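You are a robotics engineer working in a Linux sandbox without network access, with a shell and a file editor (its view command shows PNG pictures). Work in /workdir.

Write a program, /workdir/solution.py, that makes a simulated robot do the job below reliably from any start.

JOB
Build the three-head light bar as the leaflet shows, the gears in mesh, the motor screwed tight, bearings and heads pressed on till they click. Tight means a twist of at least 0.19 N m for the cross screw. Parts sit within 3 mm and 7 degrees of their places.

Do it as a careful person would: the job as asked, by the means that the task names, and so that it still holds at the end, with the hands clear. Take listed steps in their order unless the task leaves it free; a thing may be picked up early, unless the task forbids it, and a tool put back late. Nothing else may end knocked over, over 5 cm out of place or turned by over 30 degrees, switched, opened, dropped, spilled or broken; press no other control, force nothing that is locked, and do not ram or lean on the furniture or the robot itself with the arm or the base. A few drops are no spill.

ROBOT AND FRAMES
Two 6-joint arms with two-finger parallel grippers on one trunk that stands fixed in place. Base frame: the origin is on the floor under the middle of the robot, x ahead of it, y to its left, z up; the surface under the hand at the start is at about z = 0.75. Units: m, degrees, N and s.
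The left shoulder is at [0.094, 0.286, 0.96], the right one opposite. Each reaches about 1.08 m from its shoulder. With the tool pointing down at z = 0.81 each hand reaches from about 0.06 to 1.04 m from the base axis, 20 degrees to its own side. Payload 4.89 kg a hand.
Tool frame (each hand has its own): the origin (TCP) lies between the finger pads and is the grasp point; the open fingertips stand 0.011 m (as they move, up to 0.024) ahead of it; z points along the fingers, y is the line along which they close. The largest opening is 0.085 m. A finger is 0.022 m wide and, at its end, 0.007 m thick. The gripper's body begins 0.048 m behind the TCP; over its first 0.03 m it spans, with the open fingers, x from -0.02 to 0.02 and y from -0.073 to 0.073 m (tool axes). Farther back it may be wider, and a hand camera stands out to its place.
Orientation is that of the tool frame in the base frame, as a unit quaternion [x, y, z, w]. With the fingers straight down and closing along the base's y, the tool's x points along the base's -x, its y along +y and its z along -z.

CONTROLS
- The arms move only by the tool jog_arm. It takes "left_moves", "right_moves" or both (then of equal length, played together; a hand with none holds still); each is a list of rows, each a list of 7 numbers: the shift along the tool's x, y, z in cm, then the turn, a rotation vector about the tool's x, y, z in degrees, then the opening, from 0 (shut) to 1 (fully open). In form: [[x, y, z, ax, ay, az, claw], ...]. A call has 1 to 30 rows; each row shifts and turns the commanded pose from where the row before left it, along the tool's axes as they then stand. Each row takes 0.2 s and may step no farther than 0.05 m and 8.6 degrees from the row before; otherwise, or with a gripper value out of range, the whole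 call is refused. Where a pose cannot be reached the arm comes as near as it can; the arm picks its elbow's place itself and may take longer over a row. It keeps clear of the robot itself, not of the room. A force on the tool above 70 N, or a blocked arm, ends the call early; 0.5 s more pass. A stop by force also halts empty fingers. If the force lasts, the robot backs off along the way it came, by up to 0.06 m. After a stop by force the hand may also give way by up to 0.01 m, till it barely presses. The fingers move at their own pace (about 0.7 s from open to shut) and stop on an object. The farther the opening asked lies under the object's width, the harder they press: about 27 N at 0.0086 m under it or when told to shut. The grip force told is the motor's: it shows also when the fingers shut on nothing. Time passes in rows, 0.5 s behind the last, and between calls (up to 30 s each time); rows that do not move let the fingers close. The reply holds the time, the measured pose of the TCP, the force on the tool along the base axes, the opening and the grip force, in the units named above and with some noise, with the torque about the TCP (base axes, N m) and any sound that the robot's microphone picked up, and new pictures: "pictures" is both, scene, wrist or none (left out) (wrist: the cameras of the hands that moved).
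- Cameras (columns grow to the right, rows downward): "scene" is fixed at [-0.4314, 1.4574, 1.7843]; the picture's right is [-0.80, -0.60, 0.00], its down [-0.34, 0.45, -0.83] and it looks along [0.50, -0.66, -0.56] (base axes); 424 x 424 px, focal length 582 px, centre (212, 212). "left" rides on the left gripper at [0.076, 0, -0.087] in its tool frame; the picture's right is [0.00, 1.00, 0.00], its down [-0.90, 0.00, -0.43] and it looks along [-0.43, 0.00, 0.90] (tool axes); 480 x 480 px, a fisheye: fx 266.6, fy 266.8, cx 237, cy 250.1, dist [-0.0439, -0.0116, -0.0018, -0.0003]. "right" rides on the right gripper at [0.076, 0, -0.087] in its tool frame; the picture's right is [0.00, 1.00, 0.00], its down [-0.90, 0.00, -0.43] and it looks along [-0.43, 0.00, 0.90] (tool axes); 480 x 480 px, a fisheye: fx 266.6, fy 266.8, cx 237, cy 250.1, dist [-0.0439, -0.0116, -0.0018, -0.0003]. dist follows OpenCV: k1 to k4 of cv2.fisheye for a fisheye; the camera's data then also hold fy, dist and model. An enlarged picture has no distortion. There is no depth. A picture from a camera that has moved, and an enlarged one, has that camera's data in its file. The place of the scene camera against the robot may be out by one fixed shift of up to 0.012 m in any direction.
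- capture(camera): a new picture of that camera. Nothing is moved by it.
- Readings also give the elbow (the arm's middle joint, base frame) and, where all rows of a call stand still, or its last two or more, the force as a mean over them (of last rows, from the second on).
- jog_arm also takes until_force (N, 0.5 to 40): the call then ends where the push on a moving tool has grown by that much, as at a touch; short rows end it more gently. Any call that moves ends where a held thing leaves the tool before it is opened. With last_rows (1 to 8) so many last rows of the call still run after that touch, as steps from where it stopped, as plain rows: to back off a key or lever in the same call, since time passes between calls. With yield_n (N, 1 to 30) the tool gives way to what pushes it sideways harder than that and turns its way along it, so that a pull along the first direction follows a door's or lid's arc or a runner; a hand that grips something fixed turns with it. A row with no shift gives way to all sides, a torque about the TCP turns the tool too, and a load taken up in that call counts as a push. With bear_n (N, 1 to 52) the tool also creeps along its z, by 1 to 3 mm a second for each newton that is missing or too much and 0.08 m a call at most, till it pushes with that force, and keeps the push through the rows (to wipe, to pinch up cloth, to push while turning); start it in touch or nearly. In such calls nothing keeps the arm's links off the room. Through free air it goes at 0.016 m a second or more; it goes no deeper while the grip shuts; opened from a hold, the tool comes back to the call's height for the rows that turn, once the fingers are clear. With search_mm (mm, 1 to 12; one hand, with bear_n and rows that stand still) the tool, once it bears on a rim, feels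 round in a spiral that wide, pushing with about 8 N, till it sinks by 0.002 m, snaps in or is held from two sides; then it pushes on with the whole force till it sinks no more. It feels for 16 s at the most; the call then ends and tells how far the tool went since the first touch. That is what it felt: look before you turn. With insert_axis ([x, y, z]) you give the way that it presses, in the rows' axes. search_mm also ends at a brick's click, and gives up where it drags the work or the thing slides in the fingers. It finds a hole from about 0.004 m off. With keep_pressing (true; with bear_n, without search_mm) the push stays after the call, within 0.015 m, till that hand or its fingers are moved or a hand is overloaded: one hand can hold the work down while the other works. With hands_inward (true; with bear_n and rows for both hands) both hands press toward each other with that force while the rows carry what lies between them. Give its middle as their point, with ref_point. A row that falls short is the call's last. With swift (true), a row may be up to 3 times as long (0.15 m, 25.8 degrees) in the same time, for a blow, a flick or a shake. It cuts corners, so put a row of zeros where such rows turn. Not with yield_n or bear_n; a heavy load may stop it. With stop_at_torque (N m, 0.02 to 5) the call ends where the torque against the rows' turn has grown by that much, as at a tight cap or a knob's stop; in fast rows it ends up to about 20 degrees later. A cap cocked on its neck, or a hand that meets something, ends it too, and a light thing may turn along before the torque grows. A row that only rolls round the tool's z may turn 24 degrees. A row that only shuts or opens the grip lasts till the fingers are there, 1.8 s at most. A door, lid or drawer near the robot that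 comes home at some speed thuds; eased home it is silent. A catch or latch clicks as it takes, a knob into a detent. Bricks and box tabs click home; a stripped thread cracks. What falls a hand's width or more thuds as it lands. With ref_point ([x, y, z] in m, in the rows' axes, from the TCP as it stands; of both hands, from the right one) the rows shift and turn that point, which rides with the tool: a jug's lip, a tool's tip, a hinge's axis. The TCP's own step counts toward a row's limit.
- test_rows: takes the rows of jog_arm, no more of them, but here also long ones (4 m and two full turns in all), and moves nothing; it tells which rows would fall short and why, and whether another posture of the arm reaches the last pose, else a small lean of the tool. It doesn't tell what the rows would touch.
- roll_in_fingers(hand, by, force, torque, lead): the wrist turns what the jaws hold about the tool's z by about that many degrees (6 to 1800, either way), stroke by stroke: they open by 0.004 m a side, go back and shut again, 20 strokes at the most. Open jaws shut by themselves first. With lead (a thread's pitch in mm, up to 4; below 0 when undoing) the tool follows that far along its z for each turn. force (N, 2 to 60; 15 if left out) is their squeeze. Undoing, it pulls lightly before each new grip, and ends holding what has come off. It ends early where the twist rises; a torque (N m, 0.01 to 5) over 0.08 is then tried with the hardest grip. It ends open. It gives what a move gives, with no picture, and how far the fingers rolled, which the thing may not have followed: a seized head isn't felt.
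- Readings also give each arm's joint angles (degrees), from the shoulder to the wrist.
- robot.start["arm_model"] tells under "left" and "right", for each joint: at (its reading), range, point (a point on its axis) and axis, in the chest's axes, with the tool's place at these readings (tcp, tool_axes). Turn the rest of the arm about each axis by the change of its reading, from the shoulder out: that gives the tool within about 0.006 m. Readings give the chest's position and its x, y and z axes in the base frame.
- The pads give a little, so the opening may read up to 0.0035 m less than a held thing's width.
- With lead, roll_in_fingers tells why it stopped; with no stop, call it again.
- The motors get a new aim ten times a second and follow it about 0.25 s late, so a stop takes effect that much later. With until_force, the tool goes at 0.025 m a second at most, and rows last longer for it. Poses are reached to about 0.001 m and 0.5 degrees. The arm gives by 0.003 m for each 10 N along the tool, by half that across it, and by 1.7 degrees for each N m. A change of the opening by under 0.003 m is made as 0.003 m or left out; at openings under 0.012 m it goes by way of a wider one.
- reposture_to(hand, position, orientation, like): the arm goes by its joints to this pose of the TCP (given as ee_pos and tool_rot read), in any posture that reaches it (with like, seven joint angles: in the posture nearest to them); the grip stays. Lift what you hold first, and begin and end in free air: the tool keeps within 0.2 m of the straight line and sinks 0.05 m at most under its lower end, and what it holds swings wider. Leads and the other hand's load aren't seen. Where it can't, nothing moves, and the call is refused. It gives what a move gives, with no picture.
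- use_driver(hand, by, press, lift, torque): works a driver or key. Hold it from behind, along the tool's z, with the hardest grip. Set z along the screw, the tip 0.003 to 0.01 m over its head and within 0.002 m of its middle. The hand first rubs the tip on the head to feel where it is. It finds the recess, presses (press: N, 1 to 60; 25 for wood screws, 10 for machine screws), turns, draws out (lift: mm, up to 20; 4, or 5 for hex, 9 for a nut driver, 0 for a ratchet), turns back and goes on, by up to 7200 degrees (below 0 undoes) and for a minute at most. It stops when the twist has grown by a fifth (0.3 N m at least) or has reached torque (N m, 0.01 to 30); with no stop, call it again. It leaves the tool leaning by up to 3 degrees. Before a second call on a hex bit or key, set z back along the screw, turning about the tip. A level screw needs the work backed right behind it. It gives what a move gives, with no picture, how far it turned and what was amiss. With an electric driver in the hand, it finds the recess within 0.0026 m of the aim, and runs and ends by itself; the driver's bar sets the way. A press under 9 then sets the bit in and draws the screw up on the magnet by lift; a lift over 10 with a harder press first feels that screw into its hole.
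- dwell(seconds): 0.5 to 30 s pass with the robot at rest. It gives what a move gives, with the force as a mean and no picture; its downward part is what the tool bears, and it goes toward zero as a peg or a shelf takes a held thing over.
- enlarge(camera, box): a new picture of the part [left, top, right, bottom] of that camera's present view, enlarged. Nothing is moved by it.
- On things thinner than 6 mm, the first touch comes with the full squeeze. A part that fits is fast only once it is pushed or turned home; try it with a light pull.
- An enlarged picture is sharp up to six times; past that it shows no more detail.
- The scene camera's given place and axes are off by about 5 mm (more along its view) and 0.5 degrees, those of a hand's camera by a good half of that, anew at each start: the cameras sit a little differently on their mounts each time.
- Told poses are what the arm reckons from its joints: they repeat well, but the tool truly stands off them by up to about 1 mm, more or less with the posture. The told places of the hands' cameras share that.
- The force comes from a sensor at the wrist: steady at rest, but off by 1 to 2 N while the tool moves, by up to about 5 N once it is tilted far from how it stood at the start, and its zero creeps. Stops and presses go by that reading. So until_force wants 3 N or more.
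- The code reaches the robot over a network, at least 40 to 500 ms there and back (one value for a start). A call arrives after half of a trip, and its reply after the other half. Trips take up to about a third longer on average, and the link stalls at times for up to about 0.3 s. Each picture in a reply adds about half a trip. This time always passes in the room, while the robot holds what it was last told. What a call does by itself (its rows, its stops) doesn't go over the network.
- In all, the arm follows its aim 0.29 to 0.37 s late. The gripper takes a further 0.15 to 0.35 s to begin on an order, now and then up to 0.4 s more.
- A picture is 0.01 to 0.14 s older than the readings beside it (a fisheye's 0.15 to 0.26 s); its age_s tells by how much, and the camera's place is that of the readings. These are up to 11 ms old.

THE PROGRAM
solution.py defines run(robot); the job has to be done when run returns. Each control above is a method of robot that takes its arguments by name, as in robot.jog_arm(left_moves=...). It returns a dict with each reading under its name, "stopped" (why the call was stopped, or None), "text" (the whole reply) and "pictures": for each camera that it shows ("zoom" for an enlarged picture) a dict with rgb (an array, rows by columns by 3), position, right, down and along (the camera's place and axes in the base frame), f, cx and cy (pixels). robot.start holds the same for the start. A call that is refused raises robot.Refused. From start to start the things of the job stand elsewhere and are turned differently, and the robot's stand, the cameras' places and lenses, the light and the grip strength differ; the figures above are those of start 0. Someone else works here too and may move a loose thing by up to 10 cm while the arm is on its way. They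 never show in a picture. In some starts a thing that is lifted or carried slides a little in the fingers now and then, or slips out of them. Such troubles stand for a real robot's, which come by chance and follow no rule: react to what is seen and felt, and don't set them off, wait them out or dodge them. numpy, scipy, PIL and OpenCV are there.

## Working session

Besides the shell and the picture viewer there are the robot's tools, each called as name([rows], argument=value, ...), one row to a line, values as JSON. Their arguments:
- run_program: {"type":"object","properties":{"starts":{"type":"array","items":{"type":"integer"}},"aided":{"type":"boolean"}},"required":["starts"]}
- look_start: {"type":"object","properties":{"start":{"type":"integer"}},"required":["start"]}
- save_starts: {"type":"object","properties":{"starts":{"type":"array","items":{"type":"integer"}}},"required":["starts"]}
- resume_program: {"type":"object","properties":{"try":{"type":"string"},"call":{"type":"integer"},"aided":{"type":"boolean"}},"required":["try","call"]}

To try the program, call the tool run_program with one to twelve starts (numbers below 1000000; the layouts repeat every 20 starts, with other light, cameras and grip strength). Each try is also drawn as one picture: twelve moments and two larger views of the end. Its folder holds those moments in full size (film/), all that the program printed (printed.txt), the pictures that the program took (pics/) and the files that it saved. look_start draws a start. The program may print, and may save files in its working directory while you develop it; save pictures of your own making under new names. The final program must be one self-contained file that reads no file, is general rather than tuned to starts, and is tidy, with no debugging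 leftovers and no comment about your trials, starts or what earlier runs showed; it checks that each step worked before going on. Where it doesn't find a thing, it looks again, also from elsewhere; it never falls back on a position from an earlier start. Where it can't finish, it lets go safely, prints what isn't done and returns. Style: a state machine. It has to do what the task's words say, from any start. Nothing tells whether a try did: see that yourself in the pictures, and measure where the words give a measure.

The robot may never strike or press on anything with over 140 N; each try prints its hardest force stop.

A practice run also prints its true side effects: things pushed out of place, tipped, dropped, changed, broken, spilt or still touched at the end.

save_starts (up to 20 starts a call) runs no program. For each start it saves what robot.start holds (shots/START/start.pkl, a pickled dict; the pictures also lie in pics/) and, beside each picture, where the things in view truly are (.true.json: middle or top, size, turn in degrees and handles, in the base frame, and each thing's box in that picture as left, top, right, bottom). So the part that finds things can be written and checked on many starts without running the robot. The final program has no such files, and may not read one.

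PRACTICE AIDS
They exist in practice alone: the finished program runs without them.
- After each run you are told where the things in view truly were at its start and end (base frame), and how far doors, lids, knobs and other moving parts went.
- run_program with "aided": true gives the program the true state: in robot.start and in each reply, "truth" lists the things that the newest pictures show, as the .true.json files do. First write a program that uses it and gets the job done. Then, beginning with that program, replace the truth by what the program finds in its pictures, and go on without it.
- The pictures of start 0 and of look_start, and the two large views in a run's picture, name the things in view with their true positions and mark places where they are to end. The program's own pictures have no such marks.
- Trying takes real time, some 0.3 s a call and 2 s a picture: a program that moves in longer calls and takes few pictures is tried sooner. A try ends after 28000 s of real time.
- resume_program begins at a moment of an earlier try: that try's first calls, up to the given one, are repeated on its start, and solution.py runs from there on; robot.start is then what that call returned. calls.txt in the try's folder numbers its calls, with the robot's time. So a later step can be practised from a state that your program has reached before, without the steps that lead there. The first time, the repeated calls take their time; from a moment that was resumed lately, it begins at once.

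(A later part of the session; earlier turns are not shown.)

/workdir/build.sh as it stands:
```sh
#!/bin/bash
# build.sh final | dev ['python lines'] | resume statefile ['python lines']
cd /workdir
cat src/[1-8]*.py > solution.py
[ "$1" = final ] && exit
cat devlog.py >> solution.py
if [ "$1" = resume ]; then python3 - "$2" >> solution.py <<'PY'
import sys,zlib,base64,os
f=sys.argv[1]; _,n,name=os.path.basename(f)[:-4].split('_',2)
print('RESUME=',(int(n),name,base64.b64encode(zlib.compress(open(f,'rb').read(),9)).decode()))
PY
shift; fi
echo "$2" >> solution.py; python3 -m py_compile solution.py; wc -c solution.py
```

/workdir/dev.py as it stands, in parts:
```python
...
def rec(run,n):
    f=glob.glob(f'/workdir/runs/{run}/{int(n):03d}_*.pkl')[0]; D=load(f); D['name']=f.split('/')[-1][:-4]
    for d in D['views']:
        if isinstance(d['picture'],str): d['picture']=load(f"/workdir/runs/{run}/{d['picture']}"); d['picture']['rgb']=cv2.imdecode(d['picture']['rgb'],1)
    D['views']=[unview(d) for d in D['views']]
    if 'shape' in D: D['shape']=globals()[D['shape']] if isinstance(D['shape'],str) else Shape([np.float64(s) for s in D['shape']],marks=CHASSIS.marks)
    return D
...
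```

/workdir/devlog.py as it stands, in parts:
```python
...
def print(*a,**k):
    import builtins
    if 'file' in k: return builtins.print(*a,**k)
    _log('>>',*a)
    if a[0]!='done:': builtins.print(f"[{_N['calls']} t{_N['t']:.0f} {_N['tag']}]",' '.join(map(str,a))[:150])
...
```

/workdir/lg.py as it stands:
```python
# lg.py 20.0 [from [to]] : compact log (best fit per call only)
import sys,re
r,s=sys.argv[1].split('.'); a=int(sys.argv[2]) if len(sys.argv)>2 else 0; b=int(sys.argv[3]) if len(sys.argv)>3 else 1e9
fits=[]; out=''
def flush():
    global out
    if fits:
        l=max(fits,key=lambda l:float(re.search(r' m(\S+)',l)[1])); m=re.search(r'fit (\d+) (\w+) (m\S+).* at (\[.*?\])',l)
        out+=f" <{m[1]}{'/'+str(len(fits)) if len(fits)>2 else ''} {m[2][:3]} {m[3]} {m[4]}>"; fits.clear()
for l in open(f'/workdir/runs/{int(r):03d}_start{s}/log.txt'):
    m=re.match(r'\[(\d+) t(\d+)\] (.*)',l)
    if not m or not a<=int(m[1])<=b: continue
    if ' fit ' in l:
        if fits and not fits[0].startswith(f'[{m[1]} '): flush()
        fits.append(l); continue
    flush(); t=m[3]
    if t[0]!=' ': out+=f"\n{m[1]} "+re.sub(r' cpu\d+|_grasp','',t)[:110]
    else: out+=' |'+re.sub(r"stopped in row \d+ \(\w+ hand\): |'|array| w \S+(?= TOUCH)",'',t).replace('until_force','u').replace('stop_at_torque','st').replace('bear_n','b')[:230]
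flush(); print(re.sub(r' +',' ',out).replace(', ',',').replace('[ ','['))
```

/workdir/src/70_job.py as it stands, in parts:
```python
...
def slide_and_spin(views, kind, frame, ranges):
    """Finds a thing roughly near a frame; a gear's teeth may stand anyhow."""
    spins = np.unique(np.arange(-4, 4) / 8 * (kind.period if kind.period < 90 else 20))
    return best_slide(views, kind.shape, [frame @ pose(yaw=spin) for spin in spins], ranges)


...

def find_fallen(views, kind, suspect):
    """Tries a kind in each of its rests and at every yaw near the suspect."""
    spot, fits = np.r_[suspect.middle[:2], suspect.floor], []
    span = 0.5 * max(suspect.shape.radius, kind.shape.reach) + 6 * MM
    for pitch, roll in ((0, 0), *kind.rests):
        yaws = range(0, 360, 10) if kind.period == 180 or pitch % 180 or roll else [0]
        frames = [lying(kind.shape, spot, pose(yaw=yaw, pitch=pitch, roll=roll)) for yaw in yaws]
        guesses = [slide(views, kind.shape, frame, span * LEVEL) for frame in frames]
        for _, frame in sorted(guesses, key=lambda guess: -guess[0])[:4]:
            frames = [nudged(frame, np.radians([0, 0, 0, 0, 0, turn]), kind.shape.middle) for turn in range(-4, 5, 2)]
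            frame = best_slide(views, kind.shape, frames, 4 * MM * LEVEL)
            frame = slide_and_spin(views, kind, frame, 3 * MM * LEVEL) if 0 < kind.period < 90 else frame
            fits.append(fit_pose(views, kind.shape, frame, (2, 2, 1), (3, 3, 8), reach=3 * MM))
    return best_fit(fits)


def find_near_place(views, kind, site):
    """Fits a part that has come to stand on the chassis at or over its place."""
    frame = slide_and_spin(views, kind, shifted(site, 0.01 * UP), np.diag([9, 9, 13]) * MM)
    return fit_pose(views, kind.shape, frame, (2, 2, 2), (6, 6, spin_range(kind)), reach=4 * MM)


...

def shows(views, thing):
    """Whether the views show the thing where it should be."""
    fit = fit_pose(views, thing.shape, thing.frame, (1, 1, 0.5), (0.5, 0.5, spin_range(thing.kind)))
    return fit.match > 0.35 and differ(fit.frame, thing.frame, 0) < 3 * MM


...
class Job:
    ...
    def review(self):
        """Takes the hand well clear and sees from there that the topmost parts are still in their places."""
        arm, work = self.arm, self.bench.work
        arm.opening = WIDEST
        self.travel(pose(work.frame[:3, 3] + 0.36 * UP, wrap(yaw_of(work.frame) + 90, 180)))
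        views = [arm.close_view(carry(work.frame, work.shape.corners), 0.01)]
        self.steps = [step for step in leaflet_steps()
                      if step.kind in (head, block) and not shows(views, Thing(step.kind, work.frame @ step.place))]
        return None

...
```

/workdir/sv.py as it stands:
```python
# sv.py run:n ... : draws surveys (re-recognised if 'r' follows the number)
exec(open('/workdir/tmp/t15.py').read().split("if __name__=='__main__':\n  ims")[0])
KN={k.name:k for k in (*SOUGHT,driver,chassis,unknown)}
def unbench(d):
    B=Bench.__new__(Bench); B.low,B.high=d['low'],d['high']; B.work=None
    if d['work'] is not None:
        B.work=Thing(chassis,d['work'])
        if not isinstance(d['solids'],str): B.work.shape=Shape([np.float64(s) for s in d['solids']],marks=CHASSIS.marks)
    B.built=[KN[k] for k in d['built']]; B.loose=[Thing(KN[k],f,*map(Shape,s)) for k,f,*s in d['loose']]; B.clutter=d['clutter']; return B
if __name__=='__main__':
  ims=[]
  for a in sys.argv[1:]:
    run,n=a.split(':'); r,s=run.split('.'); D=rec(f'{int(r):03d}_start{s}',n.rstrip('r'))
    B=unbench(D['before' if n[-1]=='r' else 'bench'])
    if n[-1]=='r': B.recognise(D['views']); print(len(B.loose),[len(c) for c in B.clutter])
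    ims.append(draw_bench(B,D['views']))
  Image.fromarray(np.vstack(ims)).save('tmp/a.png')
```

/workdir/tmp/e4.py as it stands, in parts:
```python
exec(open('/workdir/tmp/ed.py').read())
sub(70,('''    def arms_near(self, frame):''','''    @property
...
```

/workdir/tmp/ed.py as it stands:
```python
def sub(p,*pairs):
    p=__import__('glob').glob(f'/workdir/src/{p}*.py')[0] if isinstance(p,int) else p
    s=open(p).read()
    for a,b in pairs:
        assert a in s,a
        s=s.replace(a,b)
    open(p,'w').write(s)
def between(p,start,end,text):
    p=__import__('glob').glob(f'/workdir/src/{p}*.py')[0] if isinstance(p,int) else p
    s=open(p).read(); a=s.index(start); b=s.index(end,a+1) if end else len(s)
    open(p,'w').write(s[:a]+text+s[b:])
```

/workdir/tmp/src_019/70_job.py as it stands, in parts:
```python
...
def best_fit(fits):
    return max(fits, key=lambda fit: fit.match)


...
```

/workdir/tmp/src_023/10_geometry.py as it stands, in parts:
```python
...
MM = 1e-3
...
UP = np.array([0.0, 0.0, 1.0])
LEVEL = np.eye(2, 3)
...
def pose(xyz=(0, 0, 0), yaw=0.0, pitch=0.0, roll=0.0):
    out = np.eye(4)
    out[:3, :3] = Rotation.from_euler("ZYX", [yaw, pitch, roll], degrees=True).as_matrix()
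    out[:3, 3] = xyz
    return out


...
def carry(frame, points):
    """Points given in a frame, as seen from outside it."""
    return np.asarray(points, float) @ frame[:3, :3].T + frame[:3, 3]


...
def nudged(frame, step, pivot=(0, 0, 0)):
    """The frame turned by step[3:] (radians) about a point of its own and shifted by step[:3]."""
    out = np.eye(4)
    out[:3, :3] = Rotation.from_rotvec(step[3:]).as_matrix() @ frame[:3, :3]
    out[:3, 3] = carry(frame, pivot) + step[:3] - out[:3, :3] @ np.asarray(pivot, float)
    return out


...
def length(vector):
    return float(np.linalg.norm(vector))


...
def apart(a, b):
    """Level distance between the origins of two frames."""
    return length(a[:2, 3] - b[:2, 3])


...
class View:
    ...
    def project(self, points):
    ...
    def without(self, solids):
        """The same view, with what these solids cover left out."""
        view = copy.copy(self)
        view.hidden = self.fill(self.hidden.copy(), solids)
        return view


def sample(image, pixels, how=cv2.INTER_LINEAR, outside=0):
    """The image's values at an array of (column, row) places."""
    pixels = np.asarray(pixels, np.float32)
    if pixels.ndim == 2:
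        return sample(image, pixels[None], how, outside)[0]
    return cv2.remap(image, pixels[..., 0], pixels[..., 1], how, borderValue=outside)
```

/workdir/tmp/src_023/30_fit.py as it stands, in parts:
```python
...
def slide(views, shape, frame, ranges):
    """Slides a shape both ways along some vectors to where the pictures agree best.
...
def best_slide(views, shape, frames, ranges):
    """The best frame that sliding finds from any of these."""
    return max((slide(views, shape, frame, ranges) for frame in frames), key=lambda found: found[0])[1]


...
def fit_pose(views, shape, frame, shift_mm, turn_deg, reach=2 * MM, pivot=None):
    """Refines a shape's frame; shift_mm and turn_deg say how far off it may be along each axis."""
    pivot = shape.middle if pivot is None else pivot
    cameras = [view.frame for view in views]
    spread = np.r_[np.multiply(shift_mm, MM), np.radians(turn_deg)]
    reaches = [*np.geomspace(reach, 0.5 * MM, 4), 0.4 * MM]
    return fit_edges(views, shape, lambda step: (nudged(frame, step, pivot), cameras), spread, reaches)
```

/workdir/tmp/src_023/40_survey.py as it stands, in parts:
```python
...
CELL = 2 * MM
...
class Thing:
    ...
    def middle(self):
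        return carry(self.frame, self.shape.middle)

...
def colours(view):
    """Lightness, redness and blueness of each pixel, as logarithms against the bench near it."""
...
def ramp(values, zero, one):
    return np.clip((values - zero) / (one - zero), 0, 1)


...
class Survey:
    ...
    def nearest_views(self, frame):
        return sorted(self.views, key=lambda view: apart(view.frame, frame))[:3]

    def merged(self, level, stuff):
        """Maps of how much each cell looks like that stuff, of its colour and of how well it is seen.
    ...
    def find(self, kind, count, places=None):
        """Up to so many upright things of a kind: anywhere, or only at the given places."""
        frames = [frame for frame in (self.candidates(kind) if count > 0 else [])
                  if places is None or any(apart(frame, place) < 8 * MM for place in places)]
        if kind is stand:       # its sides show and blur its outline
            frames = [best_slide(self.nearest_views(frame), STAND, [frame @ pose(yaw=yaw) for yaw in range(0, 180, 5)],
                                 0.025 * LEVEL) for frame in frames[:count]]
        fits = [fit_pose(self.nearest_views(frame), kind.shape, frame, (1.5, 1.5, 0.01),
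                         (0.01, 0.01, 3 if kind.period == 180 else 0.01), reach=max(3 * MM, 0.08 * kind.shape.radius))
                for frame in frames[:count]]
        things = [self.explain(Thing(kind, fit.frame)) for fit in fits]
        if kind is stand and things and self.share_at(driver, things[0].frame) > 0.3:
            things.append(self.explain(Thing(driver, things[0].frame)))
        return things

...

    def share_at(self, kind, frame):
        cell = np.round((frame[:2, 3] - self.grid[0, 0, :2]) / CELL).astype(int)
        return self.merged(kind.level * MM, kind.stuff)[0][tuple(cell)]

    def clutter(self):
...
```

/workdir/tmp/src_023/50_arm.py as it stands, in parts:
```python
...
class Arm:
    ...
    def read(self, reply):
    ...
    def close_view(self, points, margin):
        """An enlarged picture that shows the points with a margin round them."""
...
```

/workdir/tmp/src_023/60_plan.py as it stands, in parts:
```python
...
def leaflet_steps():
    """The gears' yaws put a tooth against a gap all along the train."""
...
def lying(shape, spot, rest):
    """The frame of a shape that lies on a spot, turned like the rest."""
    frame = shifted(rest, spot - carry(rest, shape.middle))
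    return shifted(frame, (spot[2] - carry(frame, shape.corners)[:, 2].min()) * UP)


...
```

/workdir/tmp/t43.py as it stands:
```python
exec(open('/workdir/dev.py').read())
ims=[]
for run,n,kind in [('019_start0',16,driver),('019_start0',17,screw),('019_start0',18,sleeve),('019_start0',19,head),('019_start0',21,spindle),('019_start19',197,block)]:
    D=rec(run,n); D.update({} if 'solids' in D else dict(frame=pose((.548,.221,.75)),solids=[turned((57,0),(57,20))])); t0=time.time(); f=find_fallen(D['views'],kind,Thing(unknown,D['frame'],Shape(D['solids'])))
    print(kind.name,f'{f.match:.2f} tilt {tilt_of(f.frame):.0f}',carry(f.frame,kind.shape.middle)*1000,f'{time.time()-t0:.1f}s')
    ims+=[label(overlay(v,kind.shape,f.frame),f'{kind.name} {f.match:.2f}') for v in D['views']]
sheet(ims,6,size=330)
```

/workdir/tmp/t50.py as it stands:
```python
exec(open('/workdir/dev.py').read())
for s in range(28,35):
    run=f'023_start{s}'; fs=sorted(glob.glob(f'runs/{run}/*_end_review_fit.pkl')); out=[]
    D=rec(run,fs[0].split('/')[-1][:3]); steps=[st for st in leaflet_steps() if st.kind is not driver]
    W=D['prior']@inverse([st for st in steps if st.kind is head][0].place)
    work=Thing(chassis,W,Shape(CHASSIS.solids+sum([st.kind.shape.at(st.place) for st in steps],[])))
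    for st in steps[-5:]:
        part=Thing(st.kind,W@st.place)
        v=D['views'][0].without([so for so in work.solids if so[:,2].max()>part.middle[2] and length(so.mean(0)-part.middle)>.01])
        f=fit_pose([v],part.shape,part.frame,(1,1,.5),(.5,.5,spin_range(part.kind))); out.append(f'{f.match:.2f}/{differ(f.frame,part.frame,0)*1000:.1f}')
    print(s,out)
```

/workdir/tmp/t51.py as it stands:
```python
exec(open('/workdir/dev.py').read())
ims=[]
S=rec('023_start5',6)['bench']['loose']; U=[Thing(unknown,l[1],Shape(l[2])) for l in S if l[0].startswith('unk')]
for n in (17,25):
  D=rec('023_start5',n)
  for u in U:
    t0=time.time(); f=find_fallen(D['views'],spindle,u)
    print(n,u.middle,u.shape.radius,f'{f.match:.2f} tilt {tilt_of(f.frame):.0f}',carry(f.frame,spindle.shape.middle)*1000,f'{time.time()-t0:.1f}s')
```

View /workdir/tmp/a.png

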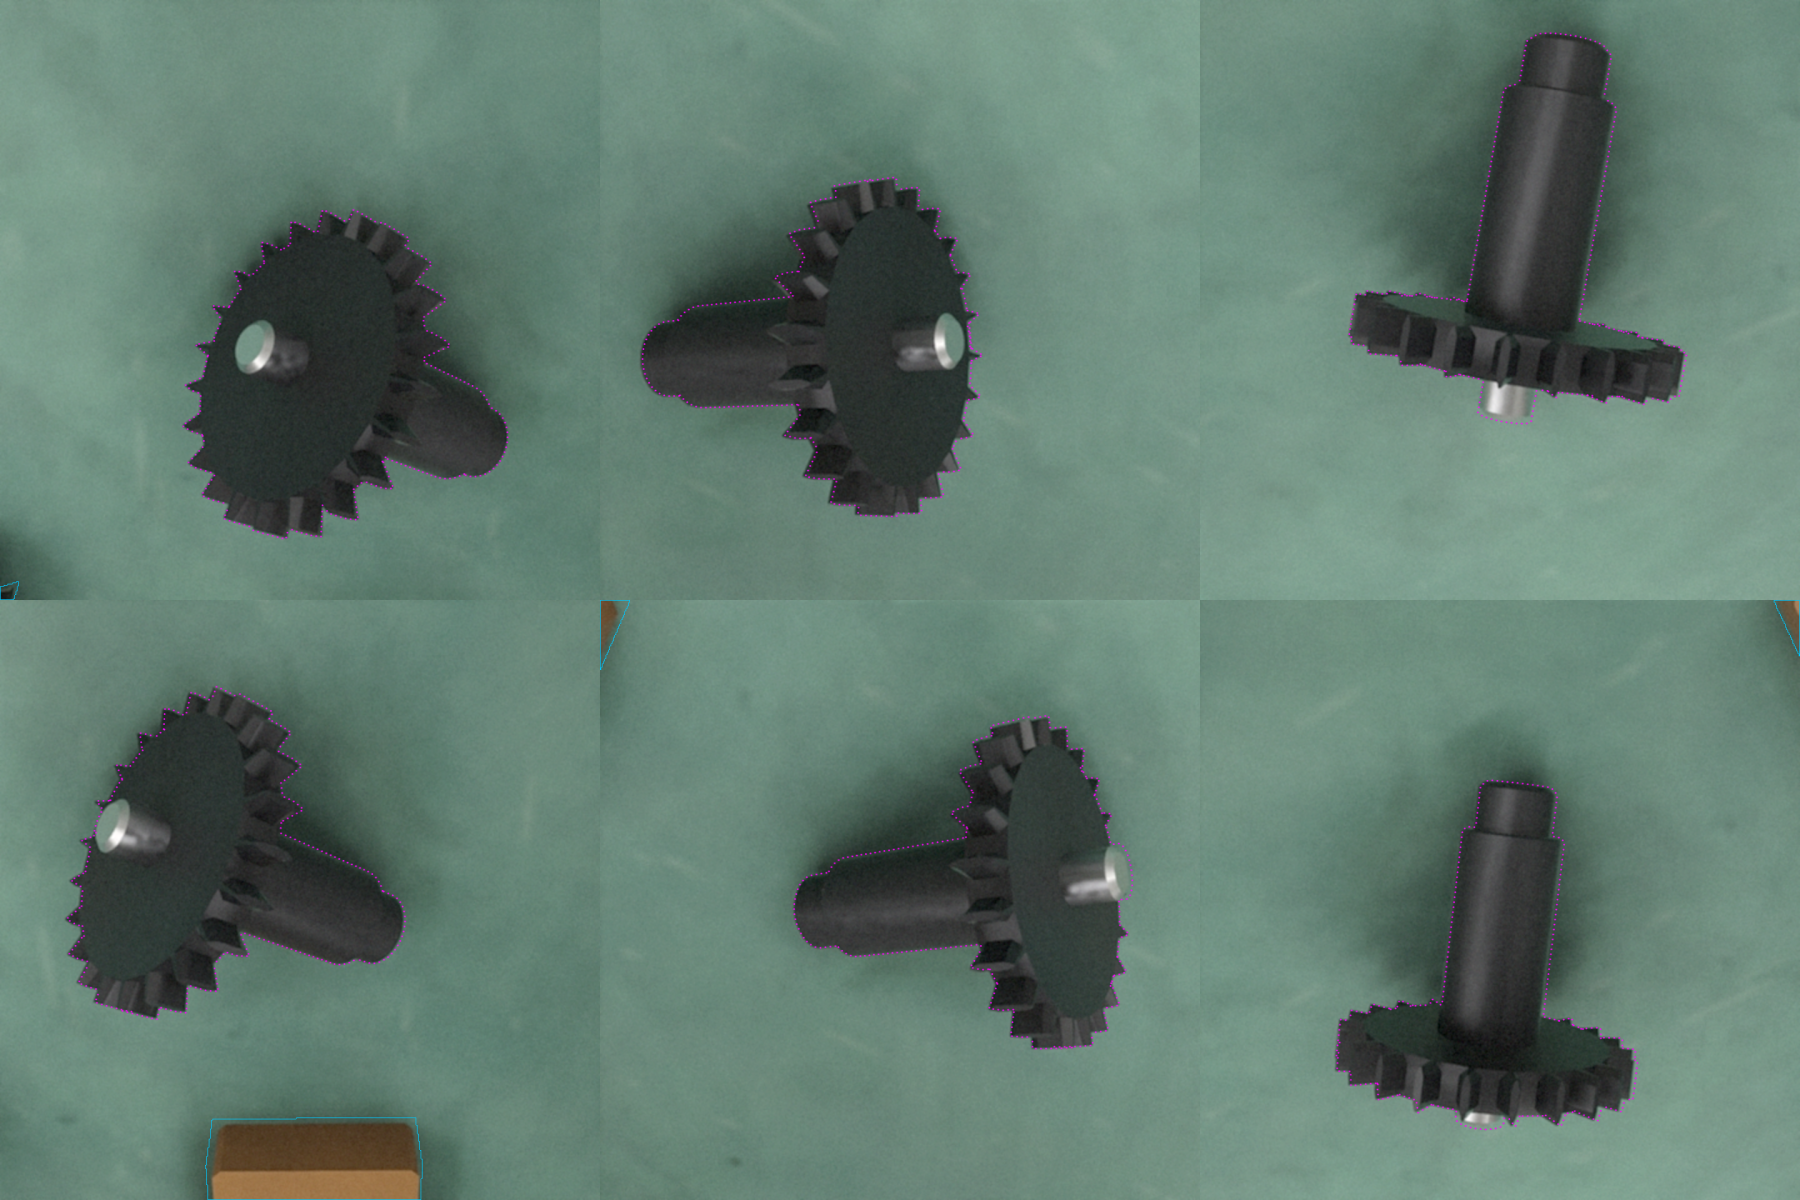

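```bash
cd /workdir && cat > tmp/e1.py <<'E'
exec(open('/workdir/tmp/ed.py').read())
s=open('/workdir/src/70_job.py').read()
a=s.index('def find_fallen'); b=s.index('def find_near_place')
s=s[:a]+'''def find_fallen(views, kind, suspect):
    """Tries a kind in each of its rests and at every yaw near the suspect."""
    def refine(frame):
        frames = [nudged(frame, np.radians([0, 0, 0, 0, 0, turn]), kind.shape.middle) for turn in range(-4, 5, 2)]
        frame = best_slide(views, kind.shape, frames, 4 * MM * LEVEL)
        frame = slide_and_spin(views, kind, frame, 3 * MM * LEVEL) if 0 < kind.period < 90 else frame
        return fit_pose(views, kind.shape, frame, (2, 2, 1), (3, 3, 8), reach=3 * MM)

    spot, fits = np.r_[suspect.middle[:2], suspect.floor], []
    span = 0.5 * max(suspect.shape.radius, kind.shape.reach) + 6 * MM
    for pitch, roll in ((0, 0), *kind.rests):
        yaws = range(0, 360, 10) if kind.period == 180 or pitch % 180 or roll else [0]
        frames = [lying(kind.shape, spot, pose(yaw=yaw, pitch=pitch, roll=roll)) for yaw in yaws]
        guesses = [slide(views, kind.shape, frame, span * LEVEL) for frame in frames]
        fits += [refine(frame) for _, frame in sorted(guesses, key=lambda guess: -guess[0])[:4]]
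    return best_fit([*fits, refine(best_fit(fits).frame)])


'''+s[b:]
open('/workdir/src/70_job.py','w').write(s)
E
python3 tmp/e1.py; python3 tmp/t51.py; python3 tmp/t43.py; python3 lg.py 23.32 | grep -v "^[0-9]* CHOOSE" | head -50 | cut -c1-260; python3 sv.py 23.32:18
```

```text
17 [0.584 0.596 0.757] 0.008754119909197604 0.50 tilt 114 [599.352 581.093 771.56 ] 16.1s
17 [0.608 0.575 0.763] 0.02367511006532148 0.50 tilt 114 [599.353 581.093 771.559] 15.7s
25 [0.584 0.596 0.757] 0.008754119909197604 0.57 tilt 114 [599.258 581.543 771.489] 15.9s
25 [0.608 0.575 0.763] 0.02367511006532148 0.56 tilt 114 [599.247 581.486 771.512] 16.7s
driver 0.80 tilt 87 [ 714.278 -292.46   763.508] 4.7s
screw 0.56 tilt 78 [ 486.981 -207.111  754.133] 5.0s
sleeve 0.84 tilt 90 [ 714.01  -180.942  758.517] 4.3s
head 0.68 tilt 90 [430.77  -89.478 773.383] 6.5s
spindle 0.83 tilt 20 [755.654 810.333 784.608] 14.0s
end block 0.85 tilt 91 [547.815 220.677 760.18 ] 9.0s

0 SURVEY bearing 1 | bench 001 21 + 0 clutter [3646,3632] []
38 CALIBRATE bearing 1 | cal 002 4 m0.89 [-1.12 -2.8 0.02 0. 0.01 -0.48 -2.16 -0.16 1.02 -5.42 1.47 -4.4 ] | cal 003 4 m0.94 [0.38 1.04 -0.01 0. -0. 0.52 -1.26 1.3 0.19 6.76 -1.45 -0.97] | bench 004 21 + 0 clutter [3654,3632] []
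56 FETCH bearing 1 left final merit6.0 yaw30 tilt0 <005 BEA m0.99 [579.1 666.3 750.1]> | {u: 6} [579.1 665.9 776.1] F [0.5,-0.2,0.1] w 0.0384
65 ALIGN bearing 1 | {} [587.4 497.9 865.9] F [0.0,-0.2,0.3] w 0.0 the held thing left the tool
66 >> align: the left arm stopped: stopped in row 8 (left hand): the held thing left the tool; the commanded pose
66 RECOVER bearing 1
68 SURVEY bearing 1 | bench 006 22 + 0 clutter [3882,2714] []
105 FETCH bearing 1 left final merit6.0 yaw50 tilt0 <007 BEA m0.99 [493.3 135.3 750.2]> | {u: 6} [494. 135.5 776.8] F [0.2,0.2,0.0] w 0.0381
113 ALIGN bearing 1 <008 BEA m0.90 [-0.8 -0. -26.5]> <010 CHA m0.88 [592.7 190.7 750. ]>
116 SEAT bearing 1 | {u: 5} [599.4 275.5 810.9] F [0.3,-0.2,0.7] w 0.0253 TOUCH
119 PRESS bearing 1 | {u: 4} [599.6 275.3 820.4] F [-0.2,0.2,1.3] w 0.0131 TOUCH | {b: 20} [599.9 275.2 820.1] F [-3.63,0.68,16.28] w 0.0131 | {b: 27} [599.5 275. 819.2] F [-6.36,0.87,24.53] w 0.0134 heard: snap
127 CHECK bearing 1 <011 BEA m0.89 [598.6 275.3 783.2]>
128 >> done: bearing 1 (it clicked)
128 FETCH bearing 2 left final merit5.9 yaw10 tilt0 <012 BEA m0.99 [546.9 627.8 750.2]> | {u: 6} [547. 627.8 776.6] F [0.0,0.2,0.6] w 0.0378
136 ALIGN bearing 2 <014 BEA m0.89 [-0.3 -0. -26.2]> <015 wor m0.70 [592.3 190.5 750.2]>
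139 SEAT bearing 2 | {u: 5} [591.8 172.8 812.7] F [-0.9,-0.3,-0.7] w 0.0253 TOUCH | {b: 8} [591.6 172.5 812.3] F [-3.24,-0.05,6.5] w 0.0253
143 PRESS bearing 2 | {u: 4} [591.1 172.4 820.5] F [-0.6,0.1,0.7] w 0.0131 TOUCH | {b: 20} [591.1 172.5 819.2] F [-3.79,-0.02,15.6] w 0.0134 heard: snap
150 CHECK bearing 2 <016 BEA m0.89 [591. 172.2 783.4]>
151 >> done: bearing 2 (it clicked)
151 FETCH bearing 3 left final merit6.0 yaw0 tilt0 <017 BEA m0.99 [525.6 585.1 750.3]> | {u: 6} [525.1 585.2 777.2] F [0.1,0.0,0.0] w 0.0384
160 ALIGN bearing 3 | {} [582. 69.2 836.5] F [0.2,-0.3,-0.2] w 0.0 the held thing left the tool
161 >> align: the left arm stopped: stopped in row 18 (left hand): the held thing left the tool; the commanded pos
161 RECOVER bearing 3
163 SURVEY bearing 3 | bench 018 19 + 2 clutter [3860,2696] []
200 INSPECT bearing 3 <019 BEA m0.19 [584.6 79.5 800.3]>
208 SEARCH bearing 3 <024/5 BEA m0.74 [578.5 105. 796.2]>
215 FETCH bearing 3 right tipping merit-5.2 yaw-78 tilt65 <025 BEA m0.66 [579. 105. 796.2]> | {u: 6} [582.1 85.3 807.7] F [1.1,2.3,0.6] w 0.0381
222 SET_DOWN bearing 3 | {u: 3.5} [462.5 186.4 777. ] F [0.5,-0.6,0.6] w 0.0256 TOUCH
227 FETCH bearing 3 left final merit6.0 yaw50 tilt0 <026 BEA m0.18 [463.4 172.4 750. ]>
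231 SEARCH bearing 3 <028/5 BEA m0.95 [463.7 164.2 763.2]>
238 FETCH bearing 3 left tipping merit-3.6 yaw90 tilt45 <032 BEA m0.95 [464.1 164.6 763.2]> | {u: 6} [464.1 179.6 776.7] F [-2.3,1.4,0.0] w 0.0384
245 SET_DOWN bearing 3 | {u: 3.5} [455.3 164.9 774.6] F [0.6,1.3,1.6] w 0.0253 TOUCH
251 FETCH bearing 3 left final merit6.0 yaw60 tilt0 <033 BEA m0.99 [462.3 176.9 750.3]> | {u: 6} [461.8 176.5 777.3] F [0.2,0.6,0.5] w 0.0384 | {} [461.6 176.8 806.9] F [0.3,0.5,-0.3] w 0.0 the held thing left the tool
259 >> fetch: the left arm stopped: stopped in row 3 (left hand): the held thing left the tool; the commanded pose
259 RECOVER bearing 3
261 SURVEY bearing 3 | bench 034 19 + 2 clutter [3676,3300] []
298 FETCH bearing 3 left final merit6.0 yaw60 tilt0 <035 BEA m0.99 [462.6 176.9 750.2]> | {u: 6} [463.3 176.9 777.5] F [0.1,0.3,0.9] w 0.0381
307 ALIGN bearing 3 <036 BEA m0.91 [-0. 0.1 -27.1]> <038 wor m0.96 [592. 190.2 750. ]>
310 SEAT bearing 3 | {u: 5} [583.7 69.5 811.8] F [-0.1,0.6,1.7] w 0.0253 TOUCH
315 PRESS bearing 3 | {u: 4} [584. 69.5 820.5] F [0.3,0.4,1.4] w 0.0131 TOUCH | {b: 20} [584.3 69.1 820.2] F [-1.26,2.12,15.96] w 0.0131 | {b: 27} [583.9 69.2 819.4] F [-2.42,1.52,24.5] w 0.0134 heard: snap
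323 CHECK bearing 3 <039 BEA m0.89 [583.6 69.1 783.4]>
324 >> done: bearing 3 (it clicked)
324 FETCH spindle 1 left final merit6.0 yaw-0 tilt0 <040 SPI m0.90 [773.2 440.2 750.1]> | {u: 6} [773.1 440.1 805.5] F [-0.1,0.1,0.3] w 0.0326
333 ALIGN spindle 1 <042 SPI m0.84 [-0.4 0.4 -55. ]> <043 wor m0.92 [592.7 190.7 750.1]>
336 SEAT spindle 1 | {u: 5} [598. 275.6 840.7] F [-0.2,0.4,1.1] w 0.0208 TOUCH
343 CHECK spindle 1 <044 SPI m0.96 [598.2 275.4 785.3]>
344 >> done: spindle 1 
344 FETCH spindle 2 left final merit6.0 yaw-10 tilt0 <045 SPI m0.68 [686.8 538.4 756.1]> | {u: 6} [687.1 538.4 809.8] F [0.2,0.4,0.6] w 0.0323
351 ALIGN spindle 2 <047 SPI m0.95 [-0.8 -0. -53.2]> <048 wor m0.93 [592.3 190.4 749.9]>
```

View /workdir/tmp/a.png

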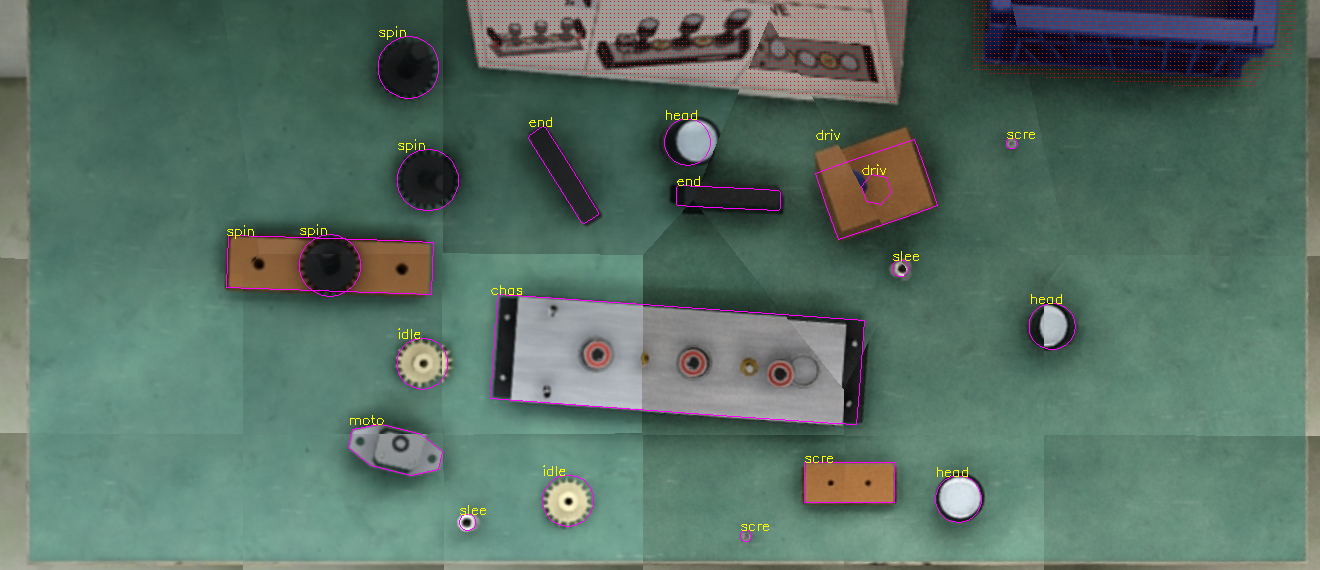

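```bash
cd /workdir && cat > tmp/t53.py <<'E'
exec(open('/workdir/dev.py').read())
fs=sorted(glob.glob('runs/01[6-9]_*/*_survey.pkl')+glob.glob('runs/02*/*_survey.pkl')); fs=[f for f in fs if 'state_' not in f and 'calibrate' not in f]
print(len(fs))
from collections import Counter
cnt=Counter()
for f in fs:
    run,n=f.split('/')[1],f.split('/')[2][:3]
    cnt[run]+=1
    if cnt[run]>4: continue
    try: D=rec(run,n)
    except Exception as e: print(f,e); continue
    L=D['bench']['loose']; st=[l[1] for l in L if l[0]=='driver stand']; dr=[l for l in L if l[0]=='driver']
    if not st: print(run,n,'no stand'); continue
    F=st[0]; vs=sorted(D['views'],key=lambda v:apart(v.frame,F))[:4]; out=[]
    for v in vs:
        blue=ramp(colours(v)[...,2],.3,.5); ax=carry(F,np.outer(np.arange(100,170,5)*MM,UP))
        out.append(sample(blue,v.project(ax)).mean())
    if not dr or np.median(out[:3])<.9: print(run,D['name'],'old',len(dr),np.round(out,2))
E
python3 tmp/t53.py
```

```text
160
019_start0 013_bearing1_survey_survey old 0 [0. 0. 0. 0.]
020_start19 010_idler1_survey_survey old 0 [0.  0.  0.1 0. ]
020_start19 048_driverbackinit_survey_survey old 0 [0. 0. 0. 0.]
020_start19 081_driverbackinit_survey_survey old 0 [0. 0. 0. 0.]
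021_start19 008_driverbackinit_survey_survey old 0 [0.   0.   0.28 0.  ]
022_start32 017_bearing1_survey_survey old 0 [1.   1.   0.62 0.28]
022_start32 024_bearing1_survey_survey old 0 [1.   1.   0.79 1.  ]
023_start32 001_bearing1_survey_survey old 0 [1.   1.   0.71 1.  ]
023_start32 034_bearing3_survey_survey old 0 [1.   1.   0.71 0.28]
```

```bash
cd /workdir && cat > tmp/e1.py <<'E'
exec(open('/workdir/tmp/ed.py').read())
sub(40,("self.share_at(driver, things[0].frame) > 0.3:","self.holds_driver(things[0].frame):"),
('''    def share_at(self, kind, frame):
        cell = np.round((frame[:2, 3] - self.grid[0, 0, :2]) / CELL).astype(int)
        return self.merged(kind.level * MM, kind.stuff)[0][tuple(cell)]
''','''    def holds_driver(self, frame):
        """Whether the handle's blue shows over the stand that has this frame."""
        axis = carry(frame, np.outer(np.arange(100, 170, 5) * MM, UP))
        return np.median([sample(colours(view), view.project(axis))[:, 2] for view in self.nearest_views(frame)]) > 0.4
'''))
E
python3 tmp/e1.py; sed -i 's/for s in range(28,35)/for s in (5,*range(28,35))/' tmp/t50.py; python3 tmp/t50.py; sed -i 's/so\[:,2\].max()>part.middle\[2\]/so[:,2].max()>part.top/' tmp/t50.py; sed -i 's/f=fit_pose(\[v\],part.shape,/f=fit_pose([v],part.shape if st.kind is head else Shape([prism([(52,8.1),(50.1,10)],26,36)],ANY),/' tmp/t50.py;  python3 tmp/t50.py
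```

```text
5 ['0.08/0.0', '0.08/0.1', '0.05/0.0', '0.00/0.0', '0.00/0.0']
28 ['0.78/1.1', '0.87/0.7', '0.69/0.4', '0.44/0.3', '0.68/0.3']
29 ['0.79/0.7', '0.84/0.5', '0.72/0.4', '0.72/0.8', '0.81/0.3']
30 ['0.78/1.0', '0.84/0.3', '0.68/0.5', '0.84/0.5', '0.73/0.1']
31 ['0.76/0.3', '0.83/0.3', '0.69/0.5', '0.47/0.2', '0.91/0.1']
32 ['0.77/0.8', '0.86/0.6', '0.69/0.2', '0.77/0.7', '0.82/0.1']
33 ['0.81/0.2', '0.89/0.3', '0.67/0.6', '0.92/0.2', '0.80/0.4']
34 ['0.74/0.7', '0.84/0.5', '0.69/0.2', '0.79/0.6', '0.70/0.2']
5 ['0.08/0.0', '0.08/0.1', '0.05/0.0', '0.00/0.2', '0.03/0.1']
28 ['0.78/1.1', '0.87/0.7', '0.69/0.4', '0.66/0.5', '0.71/0.3']
29 ['0.79/0.7', '0.84/0.5', '0.72/0.4', '0.42/0.4', '0.59/0.3']
30 ['0.78/1.0', '0.84/0.3', '0.68/0.5', '0.82/0.5', '0.80/0.0']
31 ['0.76/0.3', '0.83/0.3', '0.69/0.5', '0.24/0.2', '0.61/0.1']
32 ['0.77/0.8', '0.86/0.6', '0.69/0.2', '0.78/0.7', '0.63/0.1']
33 ['0.81/0.2', '0.89/0.3', '0.67/0.6', '0.78/0.3', '0.67/0.3']
34 ['0.74/0.7', '0.84/0.5', '0.69/0.2', '0.75/0.7', '0.90/0.2']
```

```bash
cd /workdir && cat > tmp/e1.py <<'E'
exec(open('/workdir/tmp/ed.py').read())
sub(70,("def shows(views, thing):","def shows(views, thing, least=0.35):"),("fit.match > 0.35 and differ","fit.match > least and differ"),
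('''        views = [arm.close_view(carry(work.frame, work.shape.corners), 0.01)]
        self.steps = [step for step in leaflet_steps()
                      if step.kind in (head, block) and not shows(views, Thing(step.kind, work.frame @ step.place))]
''','''        view = arm.close_view(carry(work.frame, work.shape.corners), 0.01)
        for step in (step for step in leaflet_steps() if step.kind in (head, block)):
            part = Thing(step.kind, work.frame @ step.place)
            hiding = [solid for solid in work.solids
                      if solid[:, 2].max() > part.middle[2] and length(solid.mean(0) - part.middle) > 0.01]
            if not shows([view.without(hiding)], part, 0.2):
                self.steps.append(step)
'''))
E
python3 tmp/e1.py; timeout 500 python3 tmp/t40.py 3 2>&1 | tail -5; ./build.sh dev "$(cat tmp/x3.py)
S6=['bearing 1','bearing 2','bearing 3','spindle 1','spindle 2','spindle 3']
PLANS={(0.5572,0.2724):([(spindle,25,0,.02)],S6),(0.5309,0.4009):([(spindle,80,0,.005)],S6)}"
```

```text
head 180 0 1.9s t45>45 t45>45 f0 | t45>45 t40>50 f0 | t45>45 t45>45 f0
end block 90 0 0.3s s0>0 t30>60 f15 | t45>45 f15 | t40>50 f15
end block 0 90 0.5s t45>45 t40>50 f15 | t45>45 t45>45 f15 | t45>45 t45>45 f15
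end block 180 0 0.4s t45>45 t45>45 f15 | t45>45 t45>45 f15 | t45>45 t45>45 f15
driver 0 88 0.1s t45 | t45 | t45
103886 solution.py
```

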